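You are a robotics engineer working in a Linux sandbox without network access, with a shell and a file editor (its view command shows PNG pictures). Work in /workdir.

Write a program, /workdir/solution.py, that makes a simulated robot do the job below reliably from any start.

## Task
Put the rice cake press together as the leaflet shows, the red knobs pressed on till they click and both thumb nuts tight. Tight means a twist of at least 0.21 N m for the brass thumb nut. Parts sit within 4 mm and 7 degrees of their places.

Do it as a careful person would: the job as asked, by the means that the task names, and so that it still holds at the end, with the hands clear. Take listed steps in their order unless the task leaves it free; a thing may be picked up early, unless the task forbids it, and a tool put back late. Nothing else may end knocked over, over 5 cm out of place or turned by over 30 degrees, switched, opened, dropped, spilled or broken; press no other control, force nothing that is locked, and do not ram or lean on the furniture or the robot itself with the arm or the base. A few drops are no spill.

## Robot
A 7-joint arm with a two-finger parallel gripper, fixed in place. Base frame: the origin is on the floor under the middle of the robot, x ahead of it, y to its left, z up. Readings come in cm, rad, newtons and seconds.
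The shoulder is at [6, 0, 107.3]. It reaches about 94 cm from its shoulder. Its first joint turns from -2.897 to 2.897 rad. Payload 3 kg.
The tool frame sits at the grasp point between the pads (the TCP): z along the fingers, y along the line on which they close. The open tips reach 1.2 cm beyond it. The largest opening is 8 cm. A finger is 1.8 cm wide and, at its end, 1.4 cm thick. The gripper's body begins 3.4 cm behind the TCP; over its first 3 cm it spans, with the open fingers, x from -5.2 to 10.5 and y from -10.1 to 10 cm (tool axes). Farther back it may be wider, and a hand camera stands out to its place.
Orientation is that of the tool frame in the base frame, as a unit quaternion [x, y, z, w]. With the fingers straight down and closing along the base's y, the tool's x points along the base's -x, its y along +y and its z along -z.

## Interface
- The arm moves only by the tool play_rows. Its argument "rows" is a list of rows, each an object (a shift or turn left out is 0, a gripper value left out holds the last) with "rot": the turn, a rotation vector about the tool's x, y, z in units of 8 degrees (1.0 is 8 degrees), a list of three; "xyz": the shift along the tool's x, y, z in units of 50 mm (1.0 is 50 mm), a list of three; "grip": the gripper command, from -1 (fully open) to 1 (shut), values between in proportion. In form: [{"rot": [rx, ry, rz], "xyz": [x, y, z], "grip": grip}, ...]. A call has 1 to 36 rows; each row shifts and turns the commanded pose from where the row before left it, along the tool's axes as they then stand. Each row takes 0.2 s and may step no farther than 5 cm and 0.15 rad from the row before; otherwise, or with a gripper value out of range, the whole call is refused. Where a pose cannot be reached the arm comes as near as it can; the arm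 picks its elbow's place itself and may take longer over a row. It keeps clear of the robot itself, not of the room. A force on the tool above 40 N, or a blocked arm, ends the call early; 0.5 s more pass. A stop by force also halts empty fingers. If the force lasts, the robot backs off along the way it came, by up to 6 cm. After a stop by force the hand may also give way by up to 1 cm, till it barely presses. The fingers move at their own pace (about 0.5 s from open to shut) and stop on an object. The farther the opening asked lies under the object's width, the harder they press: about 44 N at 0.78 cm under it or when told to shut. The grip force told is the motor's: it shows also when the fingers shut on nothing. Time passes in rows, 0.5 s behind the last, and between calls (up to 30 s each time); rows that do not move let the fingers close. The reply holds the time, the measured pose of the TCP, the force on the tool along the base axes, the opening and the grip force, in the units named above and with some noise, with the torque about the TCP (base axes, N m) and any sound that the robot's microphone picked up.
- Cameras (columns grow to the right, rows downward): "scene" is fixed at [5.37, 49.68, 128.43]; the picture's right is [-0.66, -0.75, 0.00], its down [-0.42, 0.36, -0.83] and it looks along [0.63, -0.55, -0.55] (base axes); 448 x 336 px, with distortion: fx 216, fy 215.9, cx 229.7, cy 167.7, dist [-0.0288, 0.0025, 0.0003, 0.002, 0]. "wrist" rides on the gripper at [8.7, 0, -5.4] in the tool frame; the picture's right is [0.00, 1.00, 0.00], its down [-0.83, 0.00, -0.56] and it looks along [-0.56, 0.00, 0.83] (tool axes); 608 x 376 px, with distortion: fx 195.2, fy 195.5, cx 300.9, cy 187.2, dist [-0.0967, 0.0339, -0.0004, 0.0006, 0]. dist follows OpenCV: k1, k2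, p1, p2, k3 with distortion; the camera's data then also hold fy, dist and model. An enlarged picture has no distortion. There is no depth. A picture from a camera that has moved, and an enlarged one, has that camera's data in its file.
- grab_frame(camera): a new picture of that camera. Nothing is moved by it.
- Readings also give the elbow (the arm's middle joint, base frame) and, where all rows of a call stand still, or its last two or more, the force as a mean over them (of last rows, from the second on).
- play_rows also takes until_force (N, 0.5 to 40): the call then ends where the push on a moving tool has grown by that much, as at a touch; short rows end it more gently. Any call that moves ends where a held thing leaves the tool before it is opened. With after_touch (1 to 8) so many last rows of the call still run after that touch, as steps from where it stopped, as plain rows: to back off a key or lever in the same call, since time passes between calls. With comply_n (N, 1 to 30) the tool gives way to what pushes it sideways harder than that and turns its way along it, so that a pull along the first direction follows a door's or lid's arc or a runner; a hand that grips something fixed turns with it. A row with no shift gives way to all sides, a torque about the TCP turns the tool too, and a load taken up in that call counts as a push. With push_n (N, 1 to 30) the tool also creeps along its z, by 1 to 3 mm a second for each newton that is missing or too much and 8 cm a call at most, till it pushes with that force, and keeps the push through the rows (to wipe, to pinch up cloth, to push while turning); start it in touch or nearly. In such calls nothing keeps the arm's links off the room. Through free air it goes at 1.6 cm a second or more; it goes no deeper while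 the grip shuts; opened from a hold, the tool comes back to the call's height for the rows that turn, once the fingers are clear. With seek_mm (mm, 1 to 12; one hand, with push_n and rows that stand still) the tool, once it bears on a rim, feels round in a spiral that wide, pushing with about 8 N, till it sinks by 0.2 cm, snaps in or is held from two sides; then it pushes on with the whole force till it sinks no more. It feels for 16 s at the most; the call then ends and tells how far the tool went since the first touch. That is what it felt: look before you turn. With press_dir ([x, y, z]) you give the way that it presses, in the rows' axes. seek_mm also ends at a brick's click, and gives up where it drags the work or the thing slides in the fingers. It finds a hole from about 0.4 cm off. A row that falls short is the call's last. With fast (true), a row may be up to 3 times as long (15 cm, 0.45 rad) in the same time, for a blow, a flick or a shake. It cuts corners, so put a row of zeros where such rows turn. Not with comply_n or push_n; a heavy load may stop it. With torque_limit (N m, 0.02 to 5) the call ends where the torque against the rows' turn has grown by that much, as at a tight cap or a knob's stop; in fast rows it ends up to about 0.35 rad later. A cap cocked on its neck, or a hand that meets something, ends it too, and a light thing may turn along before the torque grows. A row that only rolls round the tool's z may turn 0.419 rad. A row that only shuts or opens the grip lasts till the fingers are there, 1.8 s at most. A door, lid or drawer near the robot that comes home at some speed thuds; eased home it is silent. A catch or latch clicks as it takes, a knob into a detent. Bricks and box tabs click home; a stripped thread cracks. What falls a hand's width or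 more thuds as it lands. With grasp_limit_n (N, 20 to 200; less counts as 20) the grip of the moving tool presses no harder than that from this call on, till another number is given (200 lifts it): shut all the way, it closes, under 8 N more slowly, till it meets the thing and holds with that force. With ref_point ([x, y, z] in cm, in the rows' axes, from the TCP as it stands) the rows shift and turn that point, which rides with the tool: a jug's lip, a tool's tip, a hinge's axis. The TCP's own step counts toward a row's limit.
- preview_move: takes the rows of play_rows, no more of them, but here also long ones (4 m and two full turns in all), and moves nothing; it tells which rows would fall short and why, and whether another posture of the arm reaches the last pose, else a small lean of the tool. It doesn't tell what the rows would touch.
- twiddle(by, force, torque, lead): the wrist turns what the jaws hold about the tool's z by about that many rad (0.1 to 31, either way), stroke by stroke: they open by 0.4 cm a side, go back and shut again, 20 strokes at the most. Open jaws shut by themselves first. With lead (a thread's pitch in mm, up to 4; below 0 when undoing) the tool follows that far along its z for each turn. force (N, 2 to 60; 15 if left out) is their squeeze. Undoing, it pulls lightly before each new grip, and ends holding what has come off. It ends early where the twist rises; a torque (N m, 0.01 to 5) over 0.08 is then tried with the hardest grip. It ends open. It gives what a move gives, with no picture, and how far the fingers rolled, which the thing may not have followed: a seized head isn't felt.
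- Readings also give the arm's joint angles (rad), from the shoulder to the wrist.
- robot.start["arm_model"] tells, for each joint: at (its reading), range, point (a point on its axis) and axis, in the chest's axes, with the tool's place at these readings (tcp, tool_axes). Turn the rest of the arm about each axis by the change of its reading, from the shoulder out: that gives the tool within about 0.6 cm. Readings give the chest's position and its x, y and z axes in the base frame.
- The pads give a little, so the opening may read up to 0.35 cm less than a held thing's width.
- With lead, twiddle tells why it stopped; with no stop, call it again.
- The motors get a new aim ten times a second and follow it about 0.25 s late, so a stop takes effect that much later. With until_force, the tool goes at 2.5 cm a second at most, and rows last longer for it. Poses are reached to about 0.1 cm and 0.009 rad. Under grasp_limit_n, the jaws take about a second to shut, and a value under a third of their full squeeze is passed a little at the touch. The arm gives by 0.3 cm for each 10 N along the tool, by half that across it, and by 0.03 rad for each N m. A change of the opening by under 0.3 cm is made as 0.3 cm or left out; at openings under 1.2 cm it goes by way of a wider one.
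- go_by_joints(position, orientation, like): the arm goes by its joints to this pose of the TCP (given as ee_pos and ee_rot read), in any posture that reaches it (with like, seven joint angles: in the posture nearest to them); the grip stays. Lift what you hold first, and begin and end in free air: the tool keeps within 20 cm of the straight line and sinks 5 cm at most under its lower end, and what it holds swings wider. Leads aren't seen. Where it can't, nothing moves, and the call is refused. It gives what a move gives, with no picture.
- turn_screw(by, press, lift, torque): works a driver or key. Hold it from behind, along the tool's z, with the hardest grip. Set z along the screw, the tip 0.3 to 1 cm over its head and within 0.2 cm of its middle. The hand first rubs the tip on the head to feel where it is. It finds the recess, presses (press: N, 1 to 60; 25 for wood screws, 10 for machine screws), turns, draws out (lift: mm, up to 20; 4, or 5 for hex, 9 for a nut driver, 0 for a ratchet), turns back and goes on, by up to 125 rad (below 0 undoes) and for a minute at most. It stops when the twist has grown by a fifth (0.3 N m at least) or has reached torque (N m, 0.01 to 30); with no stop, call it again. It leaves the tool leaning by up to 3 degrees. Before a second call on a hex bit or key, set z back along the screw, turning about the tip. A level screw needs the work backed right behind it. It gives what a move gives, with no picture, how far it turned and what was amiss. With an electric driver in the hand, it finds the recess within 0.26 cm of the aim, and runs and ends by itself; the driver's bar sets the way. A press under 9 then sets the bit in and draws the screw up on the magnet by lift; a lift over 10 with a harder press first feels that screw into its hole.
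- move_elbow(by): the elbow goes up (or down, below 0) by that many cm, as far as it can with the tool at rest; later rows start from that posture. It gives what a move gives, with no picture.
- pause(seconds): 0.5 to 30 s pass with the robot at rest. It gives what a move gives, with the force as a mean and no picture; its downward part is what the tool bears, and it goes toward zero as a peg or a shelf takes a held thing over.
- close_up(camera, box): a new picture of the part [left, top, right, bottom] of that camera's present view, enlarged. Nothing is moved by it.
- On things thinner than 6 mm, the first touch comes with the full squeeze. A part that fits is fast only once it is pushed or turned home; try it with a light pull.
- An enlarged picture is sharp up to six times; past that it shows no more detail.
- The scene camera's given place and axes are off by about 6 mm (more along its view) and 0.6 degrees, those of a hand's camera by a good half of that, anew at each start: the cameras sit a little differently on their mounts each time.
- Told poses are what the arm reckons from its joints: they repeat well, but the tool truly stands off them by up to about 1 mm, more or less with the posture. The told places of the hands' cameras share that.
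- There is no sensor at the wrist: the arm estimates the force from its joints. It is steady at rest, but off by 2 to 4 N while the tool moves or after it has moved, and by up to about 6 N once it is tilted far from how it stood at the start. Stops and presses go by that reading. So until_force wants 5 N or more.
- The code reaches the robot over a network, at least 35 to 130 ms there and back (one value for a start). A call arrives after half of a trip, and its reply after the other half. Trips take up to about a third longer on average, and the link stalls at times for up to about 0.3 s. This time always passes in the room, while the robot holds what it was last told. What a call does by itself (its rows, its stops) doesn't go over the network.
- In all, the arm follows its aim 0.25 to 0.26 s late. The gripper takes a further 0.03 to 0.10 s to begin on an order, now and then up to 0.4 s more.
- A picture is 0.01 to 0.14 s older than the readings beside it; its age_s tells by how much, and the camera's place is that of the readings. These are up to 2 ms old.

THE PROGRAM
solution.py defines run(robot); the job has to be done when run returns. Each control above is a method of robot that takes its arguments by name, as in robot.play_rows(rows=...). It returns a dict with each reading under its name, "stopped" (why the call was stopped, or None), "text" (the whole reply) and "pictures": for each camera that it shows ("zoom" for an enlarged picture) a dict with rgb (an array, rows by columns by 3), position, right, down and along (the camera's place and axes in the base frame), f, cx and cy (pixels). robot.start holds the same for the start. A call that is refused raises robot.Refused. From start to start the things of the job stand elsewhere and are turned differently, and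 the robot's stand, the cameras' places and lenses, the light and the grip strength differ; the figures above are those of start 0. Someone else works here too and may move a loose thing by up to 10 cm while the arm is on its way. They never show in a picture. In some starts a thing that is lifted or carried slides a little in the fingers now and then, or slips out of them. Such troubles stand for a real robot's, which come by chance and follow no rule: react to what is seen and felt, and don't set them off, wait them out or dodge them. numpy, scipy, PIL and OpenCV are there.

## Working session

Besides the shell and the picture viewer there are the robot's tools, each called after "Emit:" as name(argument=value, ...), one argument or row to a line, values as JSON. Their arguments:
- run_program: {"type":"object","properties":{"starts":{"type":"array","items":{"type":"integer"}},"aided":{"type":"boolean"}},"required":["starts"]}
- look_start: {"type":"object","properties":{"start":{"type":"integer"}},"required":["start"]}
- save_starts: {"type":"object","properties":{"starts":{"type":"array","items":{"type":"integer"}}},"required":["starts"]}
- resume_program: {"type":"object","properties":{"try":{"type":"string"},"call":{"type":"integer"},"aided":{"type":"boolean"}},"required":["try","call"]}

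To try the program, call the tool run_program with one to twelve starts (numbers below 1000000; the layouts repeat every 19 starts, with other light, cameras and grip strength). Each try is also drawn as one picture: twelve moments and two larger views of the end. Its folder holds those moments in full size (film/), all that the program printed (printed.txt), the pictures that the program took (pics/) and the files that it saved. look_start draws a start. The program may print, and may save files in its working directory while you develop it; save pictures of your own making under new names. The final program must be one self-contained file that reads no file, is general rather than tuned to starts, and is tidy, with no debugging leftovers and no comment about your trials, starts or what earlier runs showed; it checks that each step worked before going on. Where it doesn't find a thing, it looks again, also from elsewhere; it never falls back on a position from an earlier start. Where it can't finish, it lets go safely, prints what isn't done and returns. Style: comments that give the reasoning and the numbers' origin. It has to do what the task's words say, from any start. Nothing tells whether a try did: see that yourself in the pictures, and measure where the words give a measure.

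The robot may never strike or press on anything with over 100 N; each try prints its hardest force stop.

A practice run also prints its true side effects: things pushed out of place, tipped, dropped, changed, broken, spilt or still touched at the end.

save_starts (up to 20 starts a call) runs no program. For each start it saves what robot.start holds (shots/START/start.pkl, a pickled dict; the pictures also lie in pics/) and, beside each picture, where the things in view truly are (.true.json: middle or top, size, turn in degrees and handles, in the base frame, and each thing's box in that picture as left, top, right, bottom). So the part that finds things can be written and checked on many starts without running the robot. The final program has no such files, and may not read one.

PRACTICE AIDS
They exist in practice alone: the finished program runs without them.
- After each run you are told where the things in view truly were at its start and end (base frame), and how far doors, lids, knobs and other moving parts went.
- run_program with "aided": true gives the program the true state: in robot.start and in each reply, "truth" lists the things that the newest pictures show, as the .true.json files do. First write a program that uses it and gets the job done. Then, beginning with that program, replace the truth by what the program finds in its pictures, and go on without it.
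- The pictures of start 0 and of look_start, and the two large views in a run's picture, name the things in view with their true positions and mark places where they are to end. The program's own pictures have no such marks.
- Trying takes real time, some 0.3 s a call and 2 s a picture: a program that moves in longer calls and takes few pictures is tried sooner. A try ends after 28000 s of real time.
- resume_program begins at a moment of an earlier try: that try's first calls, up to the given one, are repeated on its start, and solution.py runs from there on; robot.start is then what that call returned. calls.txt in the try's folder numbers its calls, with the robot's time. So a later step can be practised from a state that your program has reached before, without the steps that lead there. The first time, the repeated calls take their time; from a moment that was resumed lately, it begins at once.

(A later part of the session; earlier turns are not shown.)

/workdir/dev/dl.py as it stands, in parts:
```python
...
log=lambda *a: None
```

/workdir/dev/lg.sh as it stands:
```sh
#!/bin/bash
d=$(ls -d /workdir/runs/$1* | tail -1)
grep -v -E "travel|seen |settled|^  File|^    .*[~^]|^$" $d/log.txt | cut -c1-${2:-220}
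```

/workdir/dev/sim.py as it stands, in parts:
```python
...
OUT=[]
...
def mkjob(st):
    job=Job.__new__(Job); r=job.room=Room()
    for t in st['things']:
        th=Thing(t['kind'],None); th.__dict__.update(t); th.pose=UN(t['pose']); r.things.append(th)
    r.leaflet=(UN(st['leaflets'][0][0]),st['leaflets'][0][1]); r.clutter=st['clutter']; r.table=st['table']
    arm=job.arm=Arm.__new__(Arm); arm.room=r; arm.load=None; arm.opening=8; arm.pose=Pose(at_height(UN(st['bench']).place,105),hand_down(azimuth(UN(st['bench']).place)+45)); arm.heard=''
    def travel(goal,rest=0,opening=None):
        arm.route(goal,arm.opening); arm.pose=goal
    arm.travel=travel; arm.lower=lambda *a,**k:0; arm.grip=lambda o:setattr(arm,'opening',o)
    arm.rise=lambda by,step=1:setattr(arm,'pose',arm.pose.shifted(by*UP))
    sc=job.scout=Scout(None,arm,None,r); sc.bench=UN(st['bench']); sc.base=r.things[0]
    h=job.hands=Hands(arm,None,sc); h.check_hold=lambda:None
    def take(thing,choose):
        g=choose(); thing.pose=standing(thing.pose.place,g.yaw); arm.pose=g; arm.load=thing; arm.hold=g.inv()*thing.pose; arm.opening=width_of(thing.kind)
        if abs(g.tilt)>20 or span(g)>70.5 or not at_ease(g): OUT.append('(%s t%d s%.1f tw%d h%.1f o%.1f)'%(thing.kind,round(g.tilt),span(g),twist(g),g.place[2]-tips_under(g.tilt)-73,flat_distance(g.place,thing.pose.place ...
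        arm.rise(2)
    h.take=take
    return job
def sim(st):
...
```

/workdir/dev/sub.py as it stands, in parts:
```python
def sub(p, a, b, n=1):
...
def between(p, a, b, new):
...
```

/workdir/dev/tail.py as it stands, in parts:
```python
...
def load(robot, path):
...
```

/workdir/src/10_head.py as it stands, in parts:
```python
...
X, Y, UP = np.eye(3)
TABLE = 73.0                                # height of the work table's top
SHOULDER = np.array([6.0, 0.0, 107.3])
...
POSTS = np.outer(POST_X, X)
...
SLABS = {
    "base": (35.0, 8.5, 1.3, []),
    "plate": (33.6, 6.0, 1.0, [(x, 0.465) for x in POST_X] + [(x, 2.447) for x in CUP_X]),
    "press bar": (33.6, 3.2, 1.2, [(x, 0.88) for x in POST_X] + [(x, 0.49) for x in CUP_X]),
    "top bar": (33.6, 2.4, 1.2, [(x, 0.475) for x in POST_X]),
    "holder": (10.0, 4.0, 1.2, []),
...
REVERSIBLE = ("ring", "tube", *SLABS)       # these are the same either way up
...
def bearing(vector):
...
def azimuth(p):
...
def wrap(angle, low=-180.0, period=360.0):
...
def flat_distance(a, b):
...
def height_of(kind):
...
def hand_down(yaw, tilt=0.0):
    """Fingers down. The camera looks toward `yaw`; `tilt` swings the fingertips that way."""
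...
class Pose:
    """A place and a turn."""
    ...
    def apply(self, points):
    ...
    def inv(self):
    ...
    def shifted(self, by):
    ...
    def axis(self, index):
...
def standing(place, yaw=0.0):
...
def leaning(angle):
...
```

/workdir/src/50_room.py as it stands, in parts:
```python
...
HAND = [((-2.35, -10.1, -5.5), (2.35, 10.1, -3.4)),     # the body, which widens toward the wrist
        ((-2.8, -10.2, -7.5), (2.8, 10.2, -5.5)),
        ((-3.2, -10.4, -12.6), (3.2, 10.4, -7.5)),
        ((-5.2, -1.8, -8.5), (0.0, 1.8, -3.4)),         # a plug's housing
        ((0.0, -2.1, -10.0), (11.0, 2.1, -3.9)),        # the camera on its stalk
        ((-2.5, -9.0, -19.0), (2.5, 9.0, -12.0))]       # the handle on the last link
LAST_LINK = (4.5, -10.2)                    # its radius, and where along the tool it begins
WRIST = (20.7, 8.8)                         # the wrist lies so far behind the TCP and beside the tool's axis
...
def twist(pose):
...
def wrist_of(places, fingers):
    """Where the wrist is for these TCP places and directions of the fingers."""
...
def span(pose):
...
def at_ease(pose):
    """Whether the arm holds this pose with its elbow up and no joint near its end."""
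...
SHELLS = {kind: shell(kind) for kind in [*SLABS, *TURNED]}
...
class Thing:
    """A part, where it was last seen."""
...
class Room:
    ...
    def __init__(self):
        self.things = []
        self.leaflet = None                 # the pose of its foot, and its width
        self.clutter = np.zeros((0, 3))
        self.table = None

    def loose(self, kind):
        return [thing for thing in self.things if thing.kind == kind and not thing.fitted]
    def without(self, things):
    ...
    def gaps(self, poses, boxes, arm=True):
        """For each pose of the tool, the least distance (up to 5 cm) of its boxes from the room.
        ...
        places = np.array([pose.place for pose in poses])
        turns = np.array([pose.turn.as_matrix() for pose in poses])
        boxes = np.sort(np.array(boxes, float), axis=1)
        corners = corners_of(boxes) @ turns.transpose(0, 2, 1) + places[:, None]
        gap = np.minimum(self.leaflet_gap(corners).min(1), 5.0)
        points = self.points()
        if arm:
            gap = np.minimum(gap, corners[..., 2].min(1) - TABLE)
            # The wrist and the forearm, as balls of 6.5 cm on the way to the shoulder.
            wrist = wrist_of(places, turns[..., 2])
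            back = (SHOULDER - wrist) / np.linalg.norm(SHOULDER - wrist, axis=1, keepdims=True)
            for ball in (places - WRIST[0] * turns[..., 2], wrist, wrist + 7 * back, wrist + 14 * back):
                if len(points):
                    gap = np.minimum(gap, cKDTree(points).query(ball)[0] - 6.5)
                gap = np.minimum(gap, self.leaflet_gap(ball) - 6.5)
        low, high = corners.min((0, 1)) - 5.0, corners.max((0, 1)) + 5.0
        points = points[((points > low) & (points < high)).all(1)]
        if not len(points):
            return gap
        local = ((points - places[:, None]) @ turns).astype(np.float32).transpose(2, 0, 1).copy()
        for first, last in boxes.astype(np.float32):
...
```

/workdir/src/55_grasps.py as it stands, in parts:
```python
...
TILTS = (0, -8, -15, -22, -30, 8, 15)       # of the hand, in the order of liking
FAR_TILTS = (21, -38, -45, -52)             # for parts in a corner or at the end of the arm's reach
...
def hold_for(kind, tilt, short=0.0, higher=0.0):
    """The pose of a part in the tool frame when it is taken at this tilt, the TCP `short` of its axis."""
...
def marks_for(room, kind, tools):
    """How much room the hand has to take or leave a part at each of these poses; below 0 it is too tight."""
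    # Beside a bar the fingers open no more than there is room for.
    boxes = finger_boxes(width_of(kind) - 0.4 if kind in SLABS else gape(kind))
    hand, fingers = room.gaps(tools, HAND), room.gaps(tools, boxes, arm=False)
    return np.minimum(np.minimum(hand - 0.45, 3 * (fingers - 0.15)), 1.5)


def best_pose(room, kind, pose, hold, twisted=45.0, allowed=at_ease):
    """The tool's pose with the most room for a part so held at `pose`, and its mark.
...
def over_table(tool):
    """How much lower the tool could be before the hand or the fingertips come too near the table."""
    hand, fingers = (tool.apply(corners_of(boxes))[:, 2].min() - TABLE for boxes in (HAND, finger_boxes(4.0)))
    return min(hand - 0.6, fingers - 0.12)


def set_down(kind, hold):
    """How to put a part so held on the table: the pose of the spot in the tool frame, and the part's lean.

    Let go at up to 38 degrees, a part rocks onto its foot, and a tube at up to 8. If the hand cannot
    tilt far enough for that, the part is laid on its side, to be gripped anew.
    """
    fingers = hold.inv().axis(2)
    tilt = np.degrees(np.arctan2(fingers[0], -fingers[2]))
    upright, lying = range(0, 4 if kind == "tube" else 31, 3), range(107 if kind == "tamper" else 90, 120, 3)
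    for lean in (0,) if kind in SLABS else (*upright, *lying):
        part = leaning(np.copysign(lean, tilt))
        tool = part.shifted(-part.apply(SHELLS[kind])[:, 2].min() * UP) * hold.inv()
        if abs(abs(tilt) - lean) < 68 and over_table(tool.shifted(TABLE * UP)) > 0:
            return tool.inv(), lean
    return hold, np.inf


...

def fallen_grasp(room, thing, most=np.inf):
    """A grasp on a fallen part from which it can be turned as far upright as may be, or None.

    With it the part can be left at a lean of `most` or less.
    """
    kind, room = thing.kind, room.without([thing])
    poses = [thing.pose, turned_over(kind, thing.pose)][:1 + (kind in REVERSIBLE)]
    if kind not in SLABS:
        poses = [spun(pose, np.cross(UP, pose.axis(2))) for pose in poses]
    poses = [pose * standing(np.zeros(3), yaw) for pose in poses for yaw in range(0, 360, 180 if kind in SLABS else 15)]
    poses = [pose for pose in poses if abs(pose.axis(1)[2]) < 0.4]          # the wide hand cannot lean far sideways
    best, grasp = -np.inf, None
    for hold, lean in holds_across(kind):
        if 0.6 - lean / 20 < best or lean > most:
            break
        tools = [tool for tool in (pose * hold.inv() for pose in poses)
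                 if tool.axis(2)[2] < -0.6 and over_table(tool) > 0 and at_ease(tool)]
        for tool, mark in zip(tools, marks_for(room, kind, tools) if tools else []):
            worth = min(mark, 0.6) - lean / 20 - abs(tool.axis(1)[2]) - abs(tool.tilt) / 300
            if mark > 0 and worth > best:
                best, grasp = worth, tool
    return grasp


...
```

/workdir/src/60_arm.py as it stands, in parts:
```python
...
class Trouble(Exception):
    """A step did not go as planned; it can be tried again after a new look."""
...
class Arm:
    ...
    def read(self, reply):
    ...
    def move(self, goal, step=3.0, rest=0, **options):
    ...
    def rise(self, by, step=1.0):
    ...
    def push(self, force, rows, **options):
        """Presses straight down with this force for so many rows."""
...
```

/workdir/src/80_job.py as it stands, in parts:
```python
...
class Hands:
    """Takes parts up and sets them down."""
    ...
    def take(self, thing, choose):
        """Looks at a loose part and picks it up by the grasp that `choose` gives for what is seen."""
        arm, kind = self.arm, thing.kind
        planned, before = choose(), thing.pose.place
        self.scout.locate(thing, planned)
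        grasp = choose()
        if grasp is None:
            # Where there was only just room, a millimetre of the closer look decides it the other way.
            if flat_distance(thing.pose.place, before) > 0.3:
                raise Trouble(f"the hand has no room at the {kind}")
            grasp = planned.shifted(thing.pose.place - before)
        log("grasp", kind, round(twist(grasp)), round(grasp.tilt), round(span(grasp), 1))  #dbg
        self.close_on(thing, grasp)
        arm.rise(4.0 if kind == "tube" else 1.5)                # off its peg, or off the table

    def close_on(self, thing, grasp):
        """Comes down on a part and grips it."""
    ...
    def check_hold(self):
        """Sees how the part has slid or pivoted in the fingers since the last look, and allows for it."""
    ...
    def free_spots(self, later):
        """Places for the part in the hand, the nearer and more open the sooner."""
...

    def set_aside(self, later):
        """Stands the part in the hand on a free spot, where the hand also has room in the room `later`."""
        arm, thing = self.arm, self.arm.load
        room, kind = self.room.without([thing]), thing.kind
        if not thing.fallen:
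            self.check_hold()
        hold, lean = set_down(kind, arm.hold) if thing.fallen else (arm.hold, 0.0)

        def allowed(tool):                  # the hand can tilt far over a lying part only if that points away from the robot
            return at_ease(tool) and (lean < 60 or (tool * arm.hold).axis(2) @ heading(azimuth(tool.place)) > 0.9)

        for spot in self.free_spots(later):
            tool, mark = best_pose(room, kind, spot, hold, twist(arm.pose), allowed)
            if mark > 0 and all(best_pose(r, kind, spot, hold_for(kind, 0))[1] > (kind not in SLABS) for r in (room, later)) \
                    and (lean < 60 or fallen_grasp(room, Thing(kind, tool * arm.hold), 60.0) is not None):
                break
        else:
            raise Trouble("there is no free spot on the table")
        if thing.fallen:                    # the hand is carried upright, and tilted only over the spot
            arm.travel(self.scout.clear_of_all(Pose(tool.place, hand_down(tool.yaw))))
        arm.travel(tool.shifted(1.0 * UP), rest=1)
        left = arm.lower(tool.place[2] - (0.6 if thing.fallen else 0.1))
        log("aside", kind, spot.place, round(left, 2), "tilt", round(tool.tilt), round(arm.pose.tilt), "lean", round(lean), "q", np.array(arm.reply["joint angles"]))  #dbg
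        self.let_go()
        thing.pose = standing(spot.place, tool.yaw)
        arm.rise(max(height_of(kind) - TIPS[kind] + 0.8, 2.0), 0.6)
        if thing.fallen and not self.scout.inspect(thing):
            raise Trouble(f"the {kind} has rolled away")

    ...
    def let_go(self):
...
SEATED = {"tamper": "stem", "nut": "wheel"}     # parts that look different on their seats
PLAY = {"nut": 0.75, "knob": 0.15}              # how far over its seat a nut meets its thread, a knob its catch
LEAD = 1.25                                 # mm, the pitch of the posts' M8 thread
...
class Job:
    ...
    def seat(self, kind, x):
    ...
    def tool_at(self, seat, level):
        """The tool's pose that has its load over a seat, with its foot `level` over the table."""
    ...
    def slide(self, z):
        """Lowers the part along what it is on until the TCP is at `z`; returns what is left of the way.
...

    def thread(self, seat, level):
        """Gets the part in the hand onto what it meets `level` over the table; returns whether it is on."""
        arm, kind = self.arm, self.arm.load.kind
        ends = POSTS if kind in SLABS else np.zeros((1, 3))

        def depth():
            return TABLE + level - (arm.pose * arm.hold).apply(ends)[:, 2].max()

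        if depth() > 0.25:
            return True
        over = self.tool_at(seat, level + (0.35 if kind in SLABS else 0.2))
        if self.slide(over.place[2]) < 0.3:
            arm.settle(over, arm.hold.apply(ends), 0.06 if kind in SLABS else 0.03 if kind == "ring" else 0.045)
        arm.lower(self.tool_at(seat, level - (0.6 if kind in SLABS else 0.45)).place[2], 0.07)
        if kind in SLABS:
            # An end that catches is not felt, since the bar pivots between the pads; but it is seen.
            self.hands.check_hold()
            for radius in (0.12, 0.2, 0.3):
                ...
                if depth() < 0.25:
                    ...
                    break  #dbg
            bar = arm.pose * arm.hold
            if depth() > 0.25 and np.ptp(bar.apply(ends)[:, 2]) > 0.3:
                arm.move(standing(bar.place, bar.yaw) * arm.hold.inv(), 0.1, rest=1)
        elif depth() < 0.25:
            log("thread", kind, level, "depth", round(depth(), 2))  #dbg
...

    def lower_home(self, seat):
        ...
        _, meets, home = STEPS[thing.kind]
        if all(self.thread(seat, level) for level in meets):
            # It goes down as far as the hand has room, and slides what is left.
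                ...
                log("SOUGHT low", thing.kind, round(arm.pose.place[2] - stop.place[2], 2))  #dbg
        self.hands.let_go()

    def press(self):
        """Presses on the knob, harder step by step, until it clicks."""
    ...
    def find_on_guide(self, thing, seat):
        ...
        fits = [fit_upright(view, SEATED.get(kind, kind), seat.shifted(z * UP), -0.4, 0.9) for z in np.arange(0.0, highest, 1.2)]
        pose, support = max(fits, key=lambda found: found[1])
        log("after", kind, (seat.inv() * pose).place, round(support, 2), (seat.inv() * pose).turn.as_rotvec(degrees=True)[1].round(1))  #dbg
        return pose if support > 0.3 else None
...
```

View /workdir/runs/041_start17/film/09_92s.png

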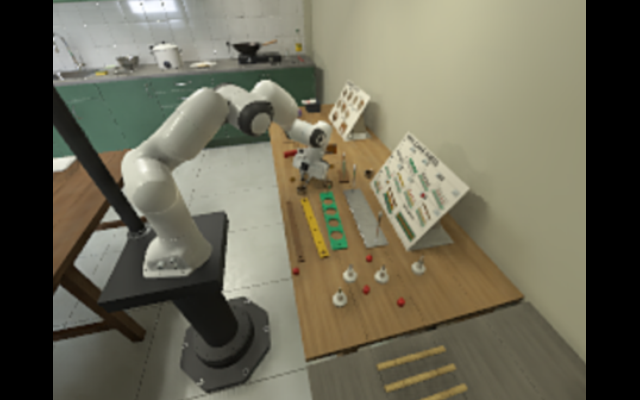

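```bash
cd /workdir; dev/lg.sh 040_start17 170 | sed -n '/===== plate0/,/===== ring0/p' | cut -c1-170 | head -70; for s in 0 2 4 5 6 9 11 14 15 16 18; do echo -n "$s: "; dev/lg.sh 040_start$s 170 | grep -E "home (plate|press bar|top bar)|after (plate|press|top)" | awk '{$1="";$2=""; printf "%s |", $0}' | cut -c1-420; echo; done
```

```text
  22    36 ===== plate0
  24    47 slab plate [1.0]
  24    47 located plate [60.24  6.64 73.  ] -94.98 1.0
  24    47 grasp plate 78 0 47.4
  26    52 last look [ 0. -0.  0.] 0.8
  28    56 gripped plate 5.98 31.8
  29    56 hold plate [-0.   -0.    0.02] -0.4 0.67 5.98 
  32    61 measured post [73.89 20.13 73.  ] [0.08 0.04] 0.79 from [-10.   -0.2  12. ]
  34    64 measured post [ 72.55 -10.25  73.  ] [0.1  0.02] 0.81 from [-9.9 -0.1 12.1]
  34    64 posts apart 30.411
  34    64 aim plate 83 0 0.34
  35    64 hold plate [ 0.    0.03 -0.02] 0.7 0.74 5.98 
  37    67 hold plate [ 0. -0.  0.] 0.3 0.74 5.98 
  43    75 hold plate [-0. -0. -0.] 0.1 0.68 5.98 
  43    75 thread plate 16.2 depth 0.54
  46    80 hold plate [-0.   -0.   -0.03] 0.1 0.63 5.98 
  46    80 thread plate 14.0 depth 0.51
  47    84    ! stopped in row 16: the force on the tool changed by as much as was ask [73.22, 4.84, 82.76] [-1.5, -4.3, -1.0] 5.98 {}
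  48    85    ! stopped in row 3: the force on the tool changed by as much as was aske [73.22, 4.84, 82.76] [-2.3, -4.2, -0.9] 5.98 {}
  49    86    ! stopped in row 3: the force on the tool changed by as much as was aske [73.22, 4.84, 82.75] [-2.3, -4.4, -0.4] 5.98 {}
  49    86 home plate 0.0 6.99 [-2.3, -4.4, -0.4]
  51    89 after plate [-0.06  0.01  6.91] 0.94 4.1
  51    89 REGRIP plate
  53    91 last look [0.   0.01 0.  ] 0.95
  56    96 gripped plate 5.98 30.7
  57    96 hold plate [-0.    0.01  0.02] -0.1 0.9 5.98 
  59    98    ! stopped in row 4: the force on the tool changed by as much as was aske [73.24, 4.91, 82.57] [-3.4, 0.6, -2.0] 5.98 {}
  60   100    ! stopped in row 3: the force on the tool changed by as much as was aske [73.24, 4.91, 82.56] [-2.0, 0.2, -1.6] 5.98 {}
  60   100 home plate 0.0 6.95 [-2.0, 0.2, -1.6]
  62   101 after plate [ 0.01 -0.01  6.88] 0.89 4.1
  62   101 REGRIP plate
  64   103 last look [ 0. -0.  0.] 0.89
  67   108 gripped plate 5.98 30.9
  68   108 hold plate [-0.01  0.01  0.01] -0.1 0.95 5.98 
  70   111    ! stopped in row 4: the force on the tool changed by as much as was aske [73.22, 4.92, 82.63] [-1.7, 0.8, -4.0] 5.98 {}
  71   112    ! stopped in row 3: the force on the tool changed by as much as was aske [73.22, 4.92, 82.63] [-0.6, 0.1, -3.8] 5.98 {}
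  71   112 home plate 0.0 6.94 [-0.6, 0.1, -3.8]
  73   113 after plate [0.   0.01 6.88] 0.88 4.1
  73   113 REGRIP plate
  75   116 last look [-0.   -0.02  0.  ] 0.89
  77   120 gripped plate 5.95 31.1
  78   120 hold plate [-0.01  0.01 -0.07] -0.1 0.94 5.95 
  80   123    ! stopped in row 4: the force on the tool changed by as much as was aske [73.18, 4.93, 82.56] [-4.9, -0.2, 0.0] 5.95 {}
  81   124    ! stopped in row 3: the force on the tool changed by as much as was aske [73.18, 4.93, 82.55] [-4.5, -0.2, -0.1] 5.95 {}
  81   124 home plate 0.0 6.94 [-4.5, -0.2, -0.1]
  83   126 after plate [-0.    0.05  6.78] 0.87 4.0
  83   126 REGRIP plate
  85   128 last look [0.   0.01 0.  ] 0.89
  87   132 gripped plate 5.95 31.1
  88   132 hold plate [-0.01  0.01  0.04] 0.1 0.94 5.95 
  89   134 TROUBLE the plate sticks on its way down [73.16  4.93 82.55] 5.95
 101   151 slab base [0.29, 0.59]
 101   151 slab press bar [0.97, 0.97]
 101   151 slab top bar [0.7, 0.7]
 103   163 after plate [-0.05 -0.02  6.75] 0.96 4.2
 103   163 REGRIP plate
 105   166 last look [ 0. -0.  0.] 0.96
 107   169 gripped plate 5.98 31.7
 108   169 hold plate [0.   0.02 0.  ] -0.1 0.81 5.98 
 110   172    ! stopped in row 4: the force on the tool changed by as much as was aske [73.25, 4.93, 82.53] [-3.3, -0.8, -0.5] 5.98 {}
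 111   173    ! stopped in row 3: the force on the tool changed by as much as was aske [73.26, 4.93, 82.53] [-2.2, -0.6, -0.3] 5.98 {}
 111   173 home plate 0.0 6.8 [-2.2, -0.6, -0.3]
 113   174 after plate [-0.04 -0.02  6.74] 0.96 4.2
 113   174 REGRIP plate
 115   177 last look [0. 0. 0.] 0.97
 120   183 gripped plate 5.98 31.5
 121   183 hold plate [-0.    0.01  0.05] -0.2 0.93 5.98 
 123   186    ! stopped in row 4: the force on the tool changed by as much as was aske [73.25, 4.85, 82.56] [-3.2, -0.3, -1.9] 5.98 {}
 124   188    ! stopped in row 3: the force on the tool changed by as much as was aske [73.25, 4.85, 82.56] [-1.8, -0.4, -1.5] 5.98 {}
 124   188 home plate 0.0 6.8 [-1.8, -0.4, -1.5]
0:   home plate 0.0 0.04 [-0.7, -1.7, 1.6] |  after plate [ 0. 0.01 -0.07] 0.77 0.2 |  home press bar 0.0 0.05 [-2.1, 0.9, 3.9] |  after press bar [-0. -0.02 -0.02] 0.77 -0.1 |

2:   home plate 0.0 0.07 [-0.3, -1.3, -0.1] |  after plate [-0. -0. -0.05] 0.88 -0.3 |  home press bar 0.0 0.06 [0.8, -1.5, 2.3] |  after press bar [ 0. -0.07 -0. ] 0.8 0.1 |  home top bar 0.0 0.09 [0.3, -1.1, 4.9] |  after top bar [ 0. -0.07 -0.03] 1.0 0.0 |

4:   home plate 0.0 0.07 [-1.4, 0.1, 0.5] |  after plate [ 0. -0.04 -0.07] 0.76 -0.1 |  home press bar 0.0 0.07 [-0.9, 3.2, 2.3] |  after press bar [-0.03 0.01 0.01] 0.85 0.1 |  home top bar 0.0 0.05 [-1.4, 1.6, 2.0] |  after top bar [-0. -0.06 -0.05] 0.98 0.6 |

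5:   home plate 0.0 0.05 [0.1, -0.7, 0.5] |  after plate [0. 0.02 0.05] 0.61 0.2 |  home press bar 0.0 0.07 [-1.8, -2.3, 3.2] |  after press bar [-0.01 -0.1 0.01] 0.69 -0.0 |  home top bar 0.0 0.04 [-1.5, -0.1, 1.2] |  after top bar [-0. -0.02 -0.08] 0.98 0.6 |

6:   home plate 0.0 0.07 [-1.1, 1.1, 0.4] |  after plate [ 0. -0.01 -0.05] 0.8 -0.3 |  home press bar 0.0 0.06 [2.4, 2.0, 0.6] |  after press bar [-0.04 0.04 0.03] 0.85 -0.0 |  home top bar 0.0 0.11 [0.6, 1.0, 3.4] |  after top bar [0. 0.03 0. ] 0.86 0.5 |

9:   home plate 0.0 0.05 [-0.7, 0.1, -0.7] |  after plate [-0. 0.01 0.03] 0.86 -0.2 |  home press bar 0.0 0.11 [-2.2, -0.6, 6.0] |  after press bar [0. 0. 0.] 0.81 -0.2 |  home top bar 0.0 0.09 [-0.1, 1.9, 3.2] |  after top bar [-0. 0.07 -0.07] 1.0 0.3 |

11:   home plate 0.0 0.35 [0.7, -1.7, -1.7] |  after plate [-0. 0.01 -0.01] 0.78 0.5 |  home press bar 0.0 0.05 [-1.9, -1.1, -0.9] |  after press bar [0. 0. 0.02] 0.72 -0.1 |  home top bar 0.0 0.05 [-2.1, -0.1, -0.2] |  after top bar [ 0.02 -0.06 -0.06] 0.95 -0.1 |

14:   home plate 0.0 0.08 [-0.4, 0.2, 1.1] |  after plate [ 0. -0.04 0.01] 0.72 0.7 |  home press bar 0.0 0.07 [0.1, 2.3, 4.2] |  after press bar [-0. -0.03 0.02] 0.88 0.1 |  home top bar 0.0 0.1 [-0.8, -0.2, 3.2] |  after top bar [ 0. -0.03 -0.15] 0.96 -0.4 |

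15:   home plate 0.0 1.5 [0.8, -5.0, 1.3] |  after plate [-0.04 0.06 1.49] 0.89 4.1 |  home plate 0.0 1.71 [-0.7, -0.3, -0.2] |  after plate [0. 0.11 1.62] 0.9 4.0 |  home plate 0.0 1.91 [-0.7, 0.4, -0.7] |  after plate [-0. 0.12 1.84] 0.85 4.0 |  home plate 0.0 1.88 [-0.3, -1.0, 0.5] |  after plate [ 0. 0.09 -0.11] 0.83 -0.5 |

16:   home plate 0.0 0.02 [0.6, -1.2, -1.7] |  after plate [-0. -0.05 0.01] 0.66 -0.2 |  home press bar 0.0 0.08 [0.3, -1.0, -1.6] |  after press bar [-0. -0.09 0. ] 0.77 -0.4 |

18:   home plate 0.0 0.03 [1.2, -0.7, -1.4] |  after plate [ 0. -0.01 -0.01] 0.67 0.7 |  home press bar 0.0 0.1 [0.4, 1.0, 1.2] |  after press bar [ 0.05 -0.06 0.01] 0.74 -0.1 |  home top bar 0.0 0.1 [0.8, 0.8, 1.6] |  after top bar [ 0.01 -0.06 -0.09] 0.78 2.0 |
```

```bash
cd /workdir; cp -r src src_bak7; cat > /tmp/ed.py <<'EOF'
exec(open('/workdir/dev/sub.py').read())
R='/workdir/src/50_room.py'; G='/workdir/src/55_grasps.py'; J='/workdir/src/80_job.py'
# 1: wrist bulge, shunned grasps
between(R,"            # The wrist and the forearm, as balls","                if len(points):",
'''            # The wrist and the forearm, as balls of 6.5 cm on the way to the shoulder; both bulge to the left.
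            wrist = wrist_of(places, turns[..., 2])
            back = (SHOULDER - wrist) / np.linalg.norm(SHOULDER - wrist, axis=1, keepdims=True)
            left = np.cross(turns[..., 2], wrist - places) / WRIST[1]
            for ball in (places - WRIST[0] * turns[..., 2], wrist, wrist + 7 * back, wrist + 14 * back,
                         wrist + 7 * left, wrist + 7 * left + 8 * back):
''')
sub(R,"        self.table = None\n","        self.table = None\n        self.shunned = []                   # poses of the tool at which a grasp has failed\n")
sub(R,"""        ((0.0, -2.1, -10.0), (11.0, 2.1, -3.9)),        # the camera on its stalk
""","""        ((0.0, -2.1, -10.0), (8.5, 2.1, -3.9)),         # the camera's stalk
        ((8.5, -2.1, -10.0), (10.7, 2.1, -5.2)),        # and the camera
""")
sub(G,"""    return np.minimum(np.minimum(hand - 0.45, 3 * (fingers - 0.15)), 1.5)
""","""    failed = [any(np.linalg.norm(tool.place - old.place) < 2.0 and (old.turn.inv() * tool.turn).magnitude() < 0.4
                  for old in room.shunned) for tool in tools]
    return np.min([hand - 0.45, 3 * (fingers - 0.15), np.where(failed, 0.01, 1.5)], axis=0)
""")
sub(J,"""        self.close_on(thing, grasp)
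        arm.rise(4.0""","""        self.room.shunned.append(grasp)     # until it has worked
        self.close_on(thing, grasp)
        self.room.shunned.pop()
        arm.rise(4.0""")
# 2, 3: turning over
sub(G,"return min(hand - 0.6, fingers - 0.12)","return min(hand - 0.45, fingers - 0.12)")
between(G,"def set_down(kind, hold):","def fallen_grasp",
'''def laid(kind, lean):
    """The pose of a part that touches the plane z = 0 at this lean."""
    part = leaning(lean)
    return part.shifted(-part.apply(SHELLS[kind])[:, 2].min() * UP)


def lying_lean(kind):
    """The lean of a part that lies on its side. A tamper rests on its disc's edge and its pin."""
    return 107 if kind == "tamper" else 90


def set_down(kind, hold):
    """How to put a part so held on the table: the pose of the spot in the tool frame, and the part's lean.

    Let go at up to 38 degrees, a part rocks onto its foot, and a tube at up to 8. If the hand cannot
    tilt far enough for that, the part is laid on its side, to be gripped anew. By its centre of mass,
    a nut would fall onto its head from 113 degrees on, a knob from 126.
    """
    fingers = hold.inv().axis(2)
    tilt = np.degrees(np.arctan2(fingers[0], -fingers[2]))
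    upright, lying = range(0, 4 if kind == "tube" else 31, 3), range(lying_lean(kind), 109 if kind == "nut" else 120, 3)
    for lean in (0,) if kind in SLABS else (*upright, *lying):
        tool = laid(kind, np.copysign(lean, tilt)) * hold.inv()
        if abs(abs(tilt) - lean) < 68 and over_table(tool.shifted(TABLE * UP)) > 0:
            return tool.inv(), lean
    return hold, np.inf


@functools.lru_cache(None)
def holds_across(kind):
    """All ways to hold a part with the fingers closing across its axis, each with the lean it would be left at."""
    middle = {"tamper": 3.9, "tube": 8.8, "nut": 1.1}.get(kind, height_of(kind) / 2) * UP
    # Where that middle lies between the pads. A flat nut can be turned far only if it is held in their corner.
    places = [(0.0, 0.0, z) for z in (0.0, 0.3, 0.6, 0.85)] + [(x, 0.0, 1.0) for x in (-0.45, 0.45)] * (kind == "nut")
    holds = []
    for tilt, place in itertools.product((0,) if kind in SLABS else range(-180, 180, 5), places):
        hold = Pose(middle - hand_down(0.0, tilt).apply(place), hand_down(0.0, tilt)).inv()
        if hold.apply(SHELLS[kind])[:, 2].min() > -3.0 and (abs(tilt) <= 90 or kind not in REVERSIBLE):
            holds.append((hold, set_down(kind, hold)[1] + 5 * np.sum(np.abs(place))))   # a deep grip is worth a few degrees
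    return sorted((option for option in holds if option[1] < np.inf), key=lambda option: option[1])


''')
between(J,"    def set_aside(self, later):","        if thing.fallen:                    # the hand is carried",
'''    def spot_for(self, hold, lean, later):
        """A free spot and the tool's pose there; if possible one where the part can be taken up again,
        even in the room `later`."""
        arm, kind = self.arm, self.arm.load.kind
        room, makeshift = self.room.without([arm.load]), None

        def allowed(tool):                  # the hand can tilt far over a lying part only if that points away from the robot
            return at_ease(tool) and (lean < 60 or abs(wrap(bearing((tool * arm.hold).axis(2)) - azimuth(tool.place))) < 25)

        for spot in self.free_spots(later):
            tool, mark = best_pose(room, kind, spot, hold, twist(arm.pose), allowed)
            if mark > 0:
                makeshift = makeshift or (spot, tool)
                lying = standing(spot.place, bearing((tool * arm.hold).axis(2))) * laid(kind, lying_lean(kind))
                if all(best_pose(r, kind, spot, hold_for(kind, 0))[1] > (kind not in SLABS) for r in (room, later)) \\
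                        and (lean < 60 or fallen_grasp(room, Thing(kind, lying), 60.0) is not None):
                    return spot, tool
        if makeshift is None:
            raise Trouble("there is no free spot on the table")
        return makeshift

    def set_aside(self, later):
        """Stands the part in the hand on a free spot."""
        arm, thing, kind = self.arm, self.arm.load, self.arm.load.kind
        if not thing.fallen:
            self.check_hold()
        hold, lean = set_down(kind, arm.hold) if thing.fallen else (arm.hold, 0.0)
        spot, tool = self.spot_for(hold, lean, later)
''')
# 4
sub(J,"        pose, support = max(fits, key=lambda found: found[1])\n        log(\"after\"",
"""        # A tube's wall fits at any height; so the lowest of the fits that are about as good is taken.
        pose, support = max(fits, key=lambda found: found[1] - 0.04 * found[0].place[2])
        log("after\"""")
sub(J,'PLAY = {"nut": 0.75, "knob": 0.15}              # how far over its seat a nut meets its thread, a knob its catch',
'''# how far over its seat a nut meets its thread, a knob its catch, and a tube's rounded mouth may seem to be
PLAY = {"nut": 0.75, "knob": 0.15, "tube": 0.1}''')
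# 5
sub(J,"""            bar = arm.pose * arm.hold
            if depth() > 0.25 and np.ptp(bar.apply(ends)[:, 2]) > 0.3:
                arm.move(standing(bar.place, bar.yaw) * arm.hold.inv(), 0.1, rest=1)
""","""            if depth() > 0.25:
                self.level()
""")
sub(J,"    def thread(self, seat, level):",'''    def askew(self):
        """How much higher one end of the bar in the hand is than the other."""
        return np.ptp((self.arm.pose * self.arm.hold).apply(POSTS)[:, 2])

    def level(self):
        """Turns the bar in the hand level about its middle."""
        arm, bar = self.arm, self.arm.pose * self.arm.hold
        if self.askew() > 0.3:
            arm.move(standing(bar.place, bar.yaw) * arm.hold.inv(), 0.1, rest=1)

    def slide_bar(self, seat):
        """Takes a bar down its posts. If one end lags, the bar pivots between the pads and wedges at
        about 4 degrees; going back up by as much as the other end has run ahead frees it."""
        arm, home = self.arm, seat.place[2] - TABLE
        for _ in range(6):
            self.slide(self.tool_at(seat, home + 0.4).place[2])
            left = self.slide(self.tool_at(seat, home - 0.05).place[2])
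            log("home", arm.load.kind, round(left, 2), arm.reply["force"])  #dbg
            if left < 0.3:
                return
            self.hands.check_hold()
            arm.rise(self.askew() / 2, 0.2)
            self.hands.check_hold()
            self.level()
            self.hands.check_hold()
            log("LEVELLED", round(self.askew(), 2), arm.pose.place, arm.reply["force"])  #dbg

    def thread(self, seat, level):''')
between(J,"        if all(self.thread(seat, level) for level in meets):","        self.hands.let_go()\n\n    def press",
'''        guided = all(self.thread(seat, level) for level in meets)
        if guided and thing.kind in SLABS:
            self.slide_bar(seat)
        elif guided:
            # It goes down as far as the hand has room, and slides what is left.
            stops = [self.tool_at(seat, home + z) for z in np.arange(0.0, 4.0, 0.2)]
            stop = stops[int(np.argmax(self.room.without([thing]).gaps(stops, HAND) > 0.35))]
            self.slide(stop.place[2] + PLAY.get(thing.kind, 0.0) + 0.4)
            left = self.slide(stop.place[2] - 0.05)
            log("home", thing.kind, round(stop.place[2] - stops[0].place[2], 2), round(left, 2), arm.reply["force"])  #dbg
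            if thing.kind == "knob":
                self.press()
            elif left > PLAY.get(thing.kind, 0.0) + 0.3:
                arm.push(8.0, 3, seek_mm=2.0)
                log("SOUGHT low", thing.kind, round(arm.pose.place[2] - stop.place[2], 2))  #dbg
''')
EOF
cat dev/sub.py; python3 /tmp/ed.py && python3 dev/build.py resume=040_start17:plate0 until=ring0 && cat > /tmp/t.py <<'EOF'
import sys; sys.path.insert(0,'/workdir/dev')
exec(open('/workdir/dev/dl.py').read())
for kind in ('nut','knob','tamper'):
    hs=holds_across(kind)
    for lean in (180,90):
        part=laid(kind,lean).shifted(TABLE*UP); out=[]
        for sgn in (0,180):
          for h,l in hs:
            t=part*standing(np.zeros(3),sgn)*h.inv()
            if t.axis(2)[2]<-0.6 and over_table(t)>0: out.append((round(l),round(t.tilt),round(set_down(kind,h)[1]),round(set_down(kind,h)[0].inv().tilt)))
        print(kind,lean,sorted(set(out))[:8])
EOF
python3 /tmp/t.py
```

```text
def sub(p, a, b, n=1):
    s=open('/workdir/src/'+p).read(); assert s.count(a)>=1, (p,a); assert n!=1 or s.count(a)==1,(p,a,s.count(a)); open('/workdir/src/'+p,'w').write(s.replace(a,b))
def between(p, a, b, new):
    s=open('/workdir/src/'+p).read(); i=s.index(a); j=s.index(b,i) if b else len(s); open('/workdir/src/'+p,'w').write(s[:i]+new+s[j:])Traceback (most recent call last):
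  File "/tmp/ed.py", line 4, in <module>
    between(R,"            # The wrist and the forearm, as balls","                if len(points):",
    ~~~~~~~^^^^^^^^^^^^^^^^^^^^^^^^^^^^^^^^^^^^^^^^^^^^^^^^^^^^^^^^^^^^^^^^^^^^^^^^^^^^^^^^^^^^^^^^^
    '''            # The wrist and the forearm, as balls of 6.5 cm on the way to the shoulder; both bulge to the left.
    ^^^^^^^^^^^^^^^^^^^^^^^^^^^^^^^^^^^^^^^^^^^^^^^^^^^^^^^^^^^^^^^^^^^^^^^^^^^^^^^^^^^^^^^^^^^^^^^^^^^^^^^^^^^^^^^^^^
    ...<4 lines>...
                             wrist + 7 * left, wrist + 7 * left + 8 * back):
                             ^^^^^^^^^^^^^^^^^^^^^^^^^^^^^^^^^^^^^^^^^^^^^^^
    ''')
    ^^^^
  File "<string>", line 4, in between
FileNotFoundError: [Errno 2] No such file or directory: '/workdir/src//workdir/src/50_room.py'
python3.13: can't open file '/tmp/t.py': [Errno 2] No such file or directory
```

```bash
cd /workdir; sed -i "s#^R='/workdir/src/50_room.py'.*#R='50_room.py'; G='55_grasps.py'; J='80_job.py'#" /tmp/ed.py; python3 /tmp/ed.py && python3 dev/build.py resume=040_start17:plate0 until=ring0; cat > /tmp/t.py <<'EOF'
import sys; sys.path.insert(0,'/workdir/dev')
exec(open('/workdir/dev/dl.py').read())
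for kind in ('nut','knob','tamper'):
    hs=holds_across(kind)
    for lean in (180,90):
        part=laid(kind,lean).shifted(TABLE*UP); out=[]
        for sgn in (0,180):
          for h,l in hs:
            t=part*standing(np.zeros(3),sgn)*h.inv()
            if t.axis(2)[2]<-0.6 and over_table(t)>0: out.append((round(l),round(t.tilt),round(set_down(kind,h)[1]),round(set_down(kind,h)[0].inv().tilt)))
        print(kind,lean,sorted(set(out))[:8])
EOF
python3 /tmp/t.py; (cd dev; python3 sim.py 0 1 2 3 4 5 6 7 8 9 > /tmp/simA.txt 2>&1 &  python3 sim.py 10 11 12 13 14 15 16 17 18 > /tmp/simB.txt 2>&1; wait); cat /tmp/simA.txt /tmp/simB.txt | cut -c1-400
```

```text
nut 180 []
nut 90 [(16, -50, 9, 31), (16, -45, 12, 33), (18, -45, 15, 30), (19, -45, 12, 33), (19, 30, 12, -48), (19, 30, 15, -45), (19, 35, 12, -43), (21, -40, 18, 32)]
knob 180 [(109, 30, 105, -45), (115, 25, 111, -44), (118, 20, 114, -46), (121, -30, 117, 33)]
knob 90 [(19, 30, 15, -45), (22, -40, 18, 32), (24, 25, 21, -44), (25, 25, 21, -44), (28, -35, 24, 31), (28, 20, 24, -46), (30, 20, 27, -43), (31, -30, 27, 33)]
tamper 180 []
tamper 90 [(0, 25, 0, -65), (0, 30, 0, -60), (2, -50, 0, 40), (2, 25, 0, -65), (2, 30, 0, -60), (2, 35, 0, -55), (3, -50, 0, 40), (3, -45, 3, 42)]
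Traceback (most recent call last):
  File "/workdir/dev/sim.py", line 41, in <module>
    t0=time.time(); sim(pickle.load(open(f'/workdir/states/{s}.pkl','rb'))); print(s,' '.join(OUT),'%ds'%(time.time()-t0),flush=True); OUT.clear()
                    ~~~^^^^^^^^^^^^^^^^^^^^^^^^^^^^^^^^^^^^^^^^^^^^^^^^^^^^
  File "/workdir/dev/sim.py", line 31, in sim
    job.fetch_early(); job.fetch(k,x)
                       ~~~~~~~~~^^^^^
  File "/workdir/src/80_job.py", line 269, in fetch
    self.clear(things)
    ~~~~~~~~~~^^^^^^^^
  File "/workdir/src/80_job.py", line 235, in clear
    self.move_aside(thing)
    ~~~~~~~~~~~~~~~^^^^^^^
  File "/workdir/src/80_job.py", line 198, in move_aside
    self.hands.set_aside(self.room_for(thing.kind))
    ~~~~~~~~~~~~~~~~~~~~^^^^^^^^^^^^^^^^^^^^^^^^^^^
  File "/workdir/src/80_job.py", line 127, in set_aside
    arm.travel(tool.shifted(1.0 * UP), rest=1)
    ~~~~~~~~~~^^^^^^^^^^^^^^^^^^^^^^^^^^^^^^^^
  File "/workdir/dev/sim.py", line 15, in travel
    arm.route(goal,arm.opening); arm.pose=goal
    ~~~~~~~~~^^^^^^^^^^^^^^^^^^
  File "/workdir/src/60_arm.py", line 142, in route
    log("travel", goal.place, round(twist(goal)), round(goal.tilt), "floor", round(floor, 1), "q", np.array(self.reply["joint angles"]))  #dbg
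                                                                                                            ^^^^^^^^^^
AttributeError: 'Arm' object has no attribute 'reply'
Traceback (most recent call last):
  File "/workdir/dev/sim.py", line 41, in <module>
    t0=time.time(); sim(pickle.load(open(f'/workdir/states/{s}.pkl','rb'))); print(s,' '.join(OUT),'%ds'%(time.time()-t0),flush=True); OUT.clear()
                    ~~~^^^^^^^^^^^^^^^^^^^^^^^^^^^^^^^^^^^^^^^^^^^^^^^^^^^^
  File "/workdir/dev/sim.py", line 31, in sim
    job.fetch_early(); job.fetch(k,x)
    ~~~~~~~~~~~~~~~^^
  File "/workdir/src/80_job.py", line 211, in fetch_early
    self.move_aside(thing)
    ~~~~~~~~~~~~~~~^^^^^^^
  File "/workdir/src/80_job.py", line 198, in move_aside
    self.hands.set_aside(self.room_for(thing.kind))
    ~~~~~~~~~~~~~~~~~~~~^^^^^^^^^^^^^^^^^^^^^^^^^^^
  File "/workdir/src/80_job.py", line 127, in set_aside
    arm.travel(tool.shifted(1.0 * UP), rest=1)
    ~~~~~~~~~~^^^^^^^^^^^^^^^^^^^^^^^^^^^^^^^^
  File "/workdir/dev/sim.py", line 15, in travel
    arm.route(goal,arm.opening); arm.pose=goal
    ~~~~~~~~~^^^^^^^^^^^^^^^^^^
  File "/workdir/src/60_arm.py", line 142, in route
    log("travel", goal.place, round(twist(goal)), round(goal.tilt), "floor", round(floor, 1), "q", np.array(self.reply["joint angles"]))  #dbg
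                                                                                                            ^^^^^^^^^^
AttributeError: 'Arm' object has no attribute 'reply'
```

Emit:
resume_program(
  try="040_start17",
  call=22,
)

```text
start 17: the program ran to its end; ended at 95 s after 33 calls; force stops 0; side effects: none; picture: runs/042_start17/film.png
truly, at the start (base frame, cm): press base middle [73.2, 5.0, 81.1], turned -93.0 degrees; green mould plate middle [60.2, 6.8, 73.5], turned -95.0 degrees; yellow press bar middle [51.7, 4.6, 73.6], turned -87.0 degrees; wooden top bar middle [44.0, 4.8, 73.6], turned -89.0 degrees; steel mould ring middle [54.9, 44.9, 74.2], turned -86.0 degrees; white tamper middle [58.6, -22.0, 76.7], turned 100.0 degrees; steel mould ring middle [50.8, 27.4, 74.2], turned -146.0 degrees; white tamper middle [68.5, -24.8, 76.7], turned -141.0 degrees; steel mould ring middle [86.7, 32.7, 74.2], turned -52.0 degrees; white tamper middle [53.1, -29.1, 76.7], turned -58.0 degrees; steel mould ring middle [64.2, 29.1, 74.2], turned -166.0 degrees; white tamper middle [81.8, -24.8, 76.7], turned 68.0 degrees; guide tube middle [74.3, 37.9, 79.4], turned -102.0 degrees; guide tube middle [73.1, 32.1, 79.4], turned -102.0 degrees; red knob middle [67.3, -16.9, 73.9], turned 147.0 degrees; red knob middle [41.7, -15.8, 73.9], turned -128.0 degrees
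truly, at the end (base frame, cm): press base middle [73.2, 5.0, 81.1], turned -93.0 degrees; green mould plate middle [73.2, 4.9, 74.8], turned -93.0 degrees; yellow press bar middle [51.7, 4.6, 73.6], turned -87.0 degrees; wooden top bar middle [44.0, 4.8, 73.6], turned -89.0 degrees; steel mould ring middle [54.9, 44.9, 74.2], turned -86.0 degrees; white tamper middle [58.6, -22.0, 76.7], turned 100.0 degrees; steel mould ring middle [50.8, 27.4, 74.2], turned -146.0 degrees; white tamper middle [68.5, -24.8, 76.7], turned -141.0 degrees; white tamper middle [53.1, -29.1, 76.7], turned -58.0 degrees; steel mould ring middle [64.2, 29.1, 74.2], turned -166.0 degrees; white tamper middle [81.8, -24.8, 76.7], turned 68.0 degrees; red knob middle [67.3, -16.9, 73.9], turned 147.0 degrees; red knob middle [41.7, -15.8, 73.9], turned -128.0 degrees; red knob middle [62.0, -27.9, 73.9], turned 150.0 degrees; red knob middle [70.7, -34.3, 73.9], turned -26.0 degrees; leaflet middle [92.7, 3.9, 86.3], turned -93.0 degrees
```

```bash
cd /workdir; cat > /tmp/ed.py <<'EOF'
exec(open('/workdir/dev/sub.py').read())
G='55_grasps.py'
sub(G,'"nut": 1.1}.get','"nut": 1.0}.get')
sub(G,'[(x, 0.0, 1.0) for x in (-0.45, 0.45)]','[(x, 0.0, 1.0) for x in (-0.5, 0.5)]')
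EOF
python3 /tmp/ed.py; python3 /tmp/t.py | head -2; dev/lg.sh 042_start17 150 | tail -22; sed -i "s/arm.heard=''$/arm.heard=''; arm.reply={'joint angles':[0]*7}/" dev/sim.py; (cd dev; python3 sim.py 0 1 2 3 4 5 6 7 8 9 > /tmp/simA.txt 2>&1 &  python3 sim.py 10 11 12 13 14 15 16 17 18 > /tmp/simB.txt 2>&1; wait); cat /tmp/simA.txt /tmp/simB.txt | cut -c1-400
```

```text
nut 180 [(112, 30, 105, -45), (116, -40, 108, 32)]
nut 90 [(16, -50, 9, 31), (18, -45, 15, 30), (19, -45, 15, 30), (19, 30, 15, -45), (20, -45, 12, 33), (20, 30, 12, -48), (22, -45, 15, 30), (22, -40, 18, 32)]
  24    39 located plate [60.24  6.65 73.  ] -94.97 1.0
  24    39 grasp plate 78 0 47.4
  26    45 last look [-0. -0.  0.] 0.87
  28    48 gripped plate 5.98 31.0
  29    48 hold plate [0.   0.01 0.02] 0.6 0.76 5.98 
  32    53 measured post [73.93 20.15 73.  ] [0.12 0.05] 0.83 from [-9.9 -0.1 12.1]
  34    56 measured post [ 72.52 -10.24  73.  ] [0.07 0.03] 0.83 from [-9.9 -0.2 11.9]
  34    56 posts apart 30.428
  34    56 aim plate 83 0 0.19
  35    56 hold plate [-0.    0.   -0.04] -0.9 0.82 5.98 
  37    59 hold plate [-0.   -0.   -0.04] 0.4 0.72 5.98 
  42    67 hold plate [-0.01  0.    0.07] 0.8 0.72 5.98 
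  42    67 thread plate 16.2 depth 0.45
  47    74 hold plate [-0.    0.    0.02] -1.6 0.7 5.98 
  47    74 thread plate 14.0 depth 0.02
  47    74 STIR 0.12
  49    82 hold plate [-0.    0.02 -0.01] -0.3 0.65 5.98 
  49    82 thread plate 14.0 depth 0.49
  52    92 home plate 0.1 [0.7, 0.2, -0.6]
  54    93 after plate [ 0.   -0.02 -0.05] 0.76 0.1
  55    95 ===== ring0
  55    95 real 96 cpu 4
0 (ring t0 s71.3 tw131 h1.2 o0.0) (ring t-30 s71.7 tw176 h1.5 o0.6) (tamper t-45 s71.2 tw179 h5.2 o0.6) (knob t-22 s66.8 tw187 h0.3 o0.0) (knob t-45 s70.3 tw-123 h0.7 o0.0) 28s
1 (ring t-22 s70.3 tw162 h1.2 o0.0) 12s
2  7s
3 EARLY:knob 8s
4  11s
5 (ring t-30 s70.8 tw162 h1.2 o0.0) 15s
6 EARLY:knob (knob t-8 s71.0 tw173 h0.3 o0.0) (knob t-30 s70.7 tw198 h0.3 o0.5) 8s
7 EARLY:nut (nut t15 s69.7 tw-101 h0.5 o0.5) 7s
8 EARLY:knob EARLY:knob (knob t21 s71.5 tw36 h0.3 o0.0) 5s
Traceback (most recent call last):
  File "/workdir/dev/sim.py", line 41, in <module>
    t0=time.time(); sim(pickle.load(open(f'/workdir/states/{s}.pkl','rb'))); print(s,' '.join(OUT),'%ds'%(time.time()-t0),flush=True); OUT.clear()
                    ~~~^^^^^^^^^^^^^^^^^^^^^^^^^^^^^^^^^^^^^^^^^^^^^^^^^^^^
  File "/workdir/dev/sim.py", line 31, in sim
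    job.fetch_early(); job.fetch(k,x)
                       ~~~~~~~~~^^^^^
  File "/workdir/src/80_job.py", line 269, in fetch
    self.clear(things)
    ~~~~~~~~~~^^^^^^^^
  File "/workdir/src/80_job.py", line 233, in clear
    self.hands.drag(things[self.hands.idle_drags % len(things)])
    ~~~~~~~~~~~~~~~^^^^^^^^^^^^^^^^^^^^^^^^^^^^^^^^^^^^^^^^^^^^^
  File "/workdir/src/80_job.py", line 151, in drag
    if not self.scout.inspect(thing):
           ~~~~~~~~~~~~~~~~~~^^^^^^^
  File "/workdir/src/70_scout.py", line 167, in inspect
    views = self.look_round(middle, 20.0 if kind in SLABS else 4.0 + height_of(kind) / 2)
  File "/workdir/src/70_scout.py", line 158, in look_round
    pose = self.eye.above(eye, hand_down(yaw, -20 - 10 * left), 17.0 + margin / 2)
           ^^^^^^^^^^^^^^
AttributeError: 'NoneType' object has no attribute 'above'
10 EARLY:knob EARLY:knob (ring t-15 s71.5 tw147 h1.2 o0.0) 12s
11 (ring t-22 s71.7 tw164 h1.2 o1.1) (nut t-30 s71.5 tw121 h0.5 o0.0) 15s
12  6s
13 EARLY:knob EARLY:nut 14s
14 (tamper t-8 s71.2 tw135 h3.3 o0.0) (tamper t15 s70.7 tw32 h3.3 o0.0) (knob t15 s71.4 tw94 h0.3 o0.0) 10s
15 (ring t-30 s70.1 tw137 h1.2 o0.0) (ring t-22 s71.3 tw176 h1.2 o0.0) (tamper t21 s71.3 tw21 h3.3 o0.0) 8s
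16 (ring t15 s71.4 tw15 h1.2 o0.0) (knob t-22 s68.7 tw38 h0.3 o0.0) 18s
17 (ring t-30 s70.8 tw157 h1.2 o1.1) 6s
18  4s
```

```bash
cd /workdir/dev; cat > /tmp/s9.py <<'EOF'
import sys; sys.path.insert(0,'/workdir/dev')
import sim
from sim import *
def drag(self,thing):
    r=self.room; print('DRAG',thing.kind,thing.pose.place,flat_distance(thing.pose.place,SHOULDER), OUT, r.things[0].pose.inv().apply(thing.pose.place), [t.kind for t in r.things if t.fitted])
    rr=r.without([thing])
    for tilt in TILTS+FAR_TILTS:
        g,m=best_pose(rr,thing.kind,thing.pose,hold_for(thing.kind,tilt),45,at_a_stretch)
        if g is not None: print(tilt,round(m,2),round(twist(g)),round(span(g),1), rr.gaps([g],HAND,arm=False))
    raise Trouble('drag')
Hands.drag=drag
sim(pickle.load(open('/workdir/states/9.pkl','rb')))
EOF
python3 /tmp/s9.py; cd ..; dev/lg.sh 040_start9 150 | grep -E "EARLY|CLEAR|grasp |TROUBLE" | head -40
```

```text
DRAG tamper [80.815 45.779 73.   ] 87.70988578113175 ['EARLY:knob', '(knob t-22 s66.8 tw152 h0.3 o0.0)'] [24.963 14.034  0.   ] ['base', 'plate', 'ring', 'ring', 'ring', 'ring', 'tamper', 'tamper', 'tamper']
-30 -3.47 191 71.6 [1.512]
-38 -2.78 155 71.2 [-2.332]
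-45 -1.96 173 70.1 [-0.387]
-52 -1.35 179 70.1 [0.]
  22    37 EARLY knob [55.49 62.85 73.  ]
  24    48 grasp knob -4 8 69.8
  38    72 grasp plate 88 0 54.1
  75   126 grasp ring 85 15 47.8
  97   158 grasp ring 119 0 57.4
 128   196 grasp ring 116 0 58.1
 150   226 grasp ring 98 15 69.3
 178   272 grasp tamper -47 -15 51.9
 198   304 grasp tamper -55 0 59.0
 220   339 grasp tamper -55 0 67.4
 241   369 CLEAR tamper tamper [80.97 45.78 73.  ]
 244   379 grasp tamper 185 -38 70.6
 260   419 grasp tamper -57 8 63.1
 281   458 grasp tube 178 -15 70.9
 307   505 grasp tube 180 -15 71.2
 330   552 grasp press bar -86 0 46.2
 361   600 grasp knob -95 -8 54.4
 388   640 grasp knob -60 0 58.2
 414   680 grasp knob -60 0 59.7
 443   723 grasp knob -91 -8 66.7
 471   769 grasp top bar -90 0 38.5
 500   810 grasp nut -95 0 53.0
 549  1033 grasp nut -47 0 68.9
```

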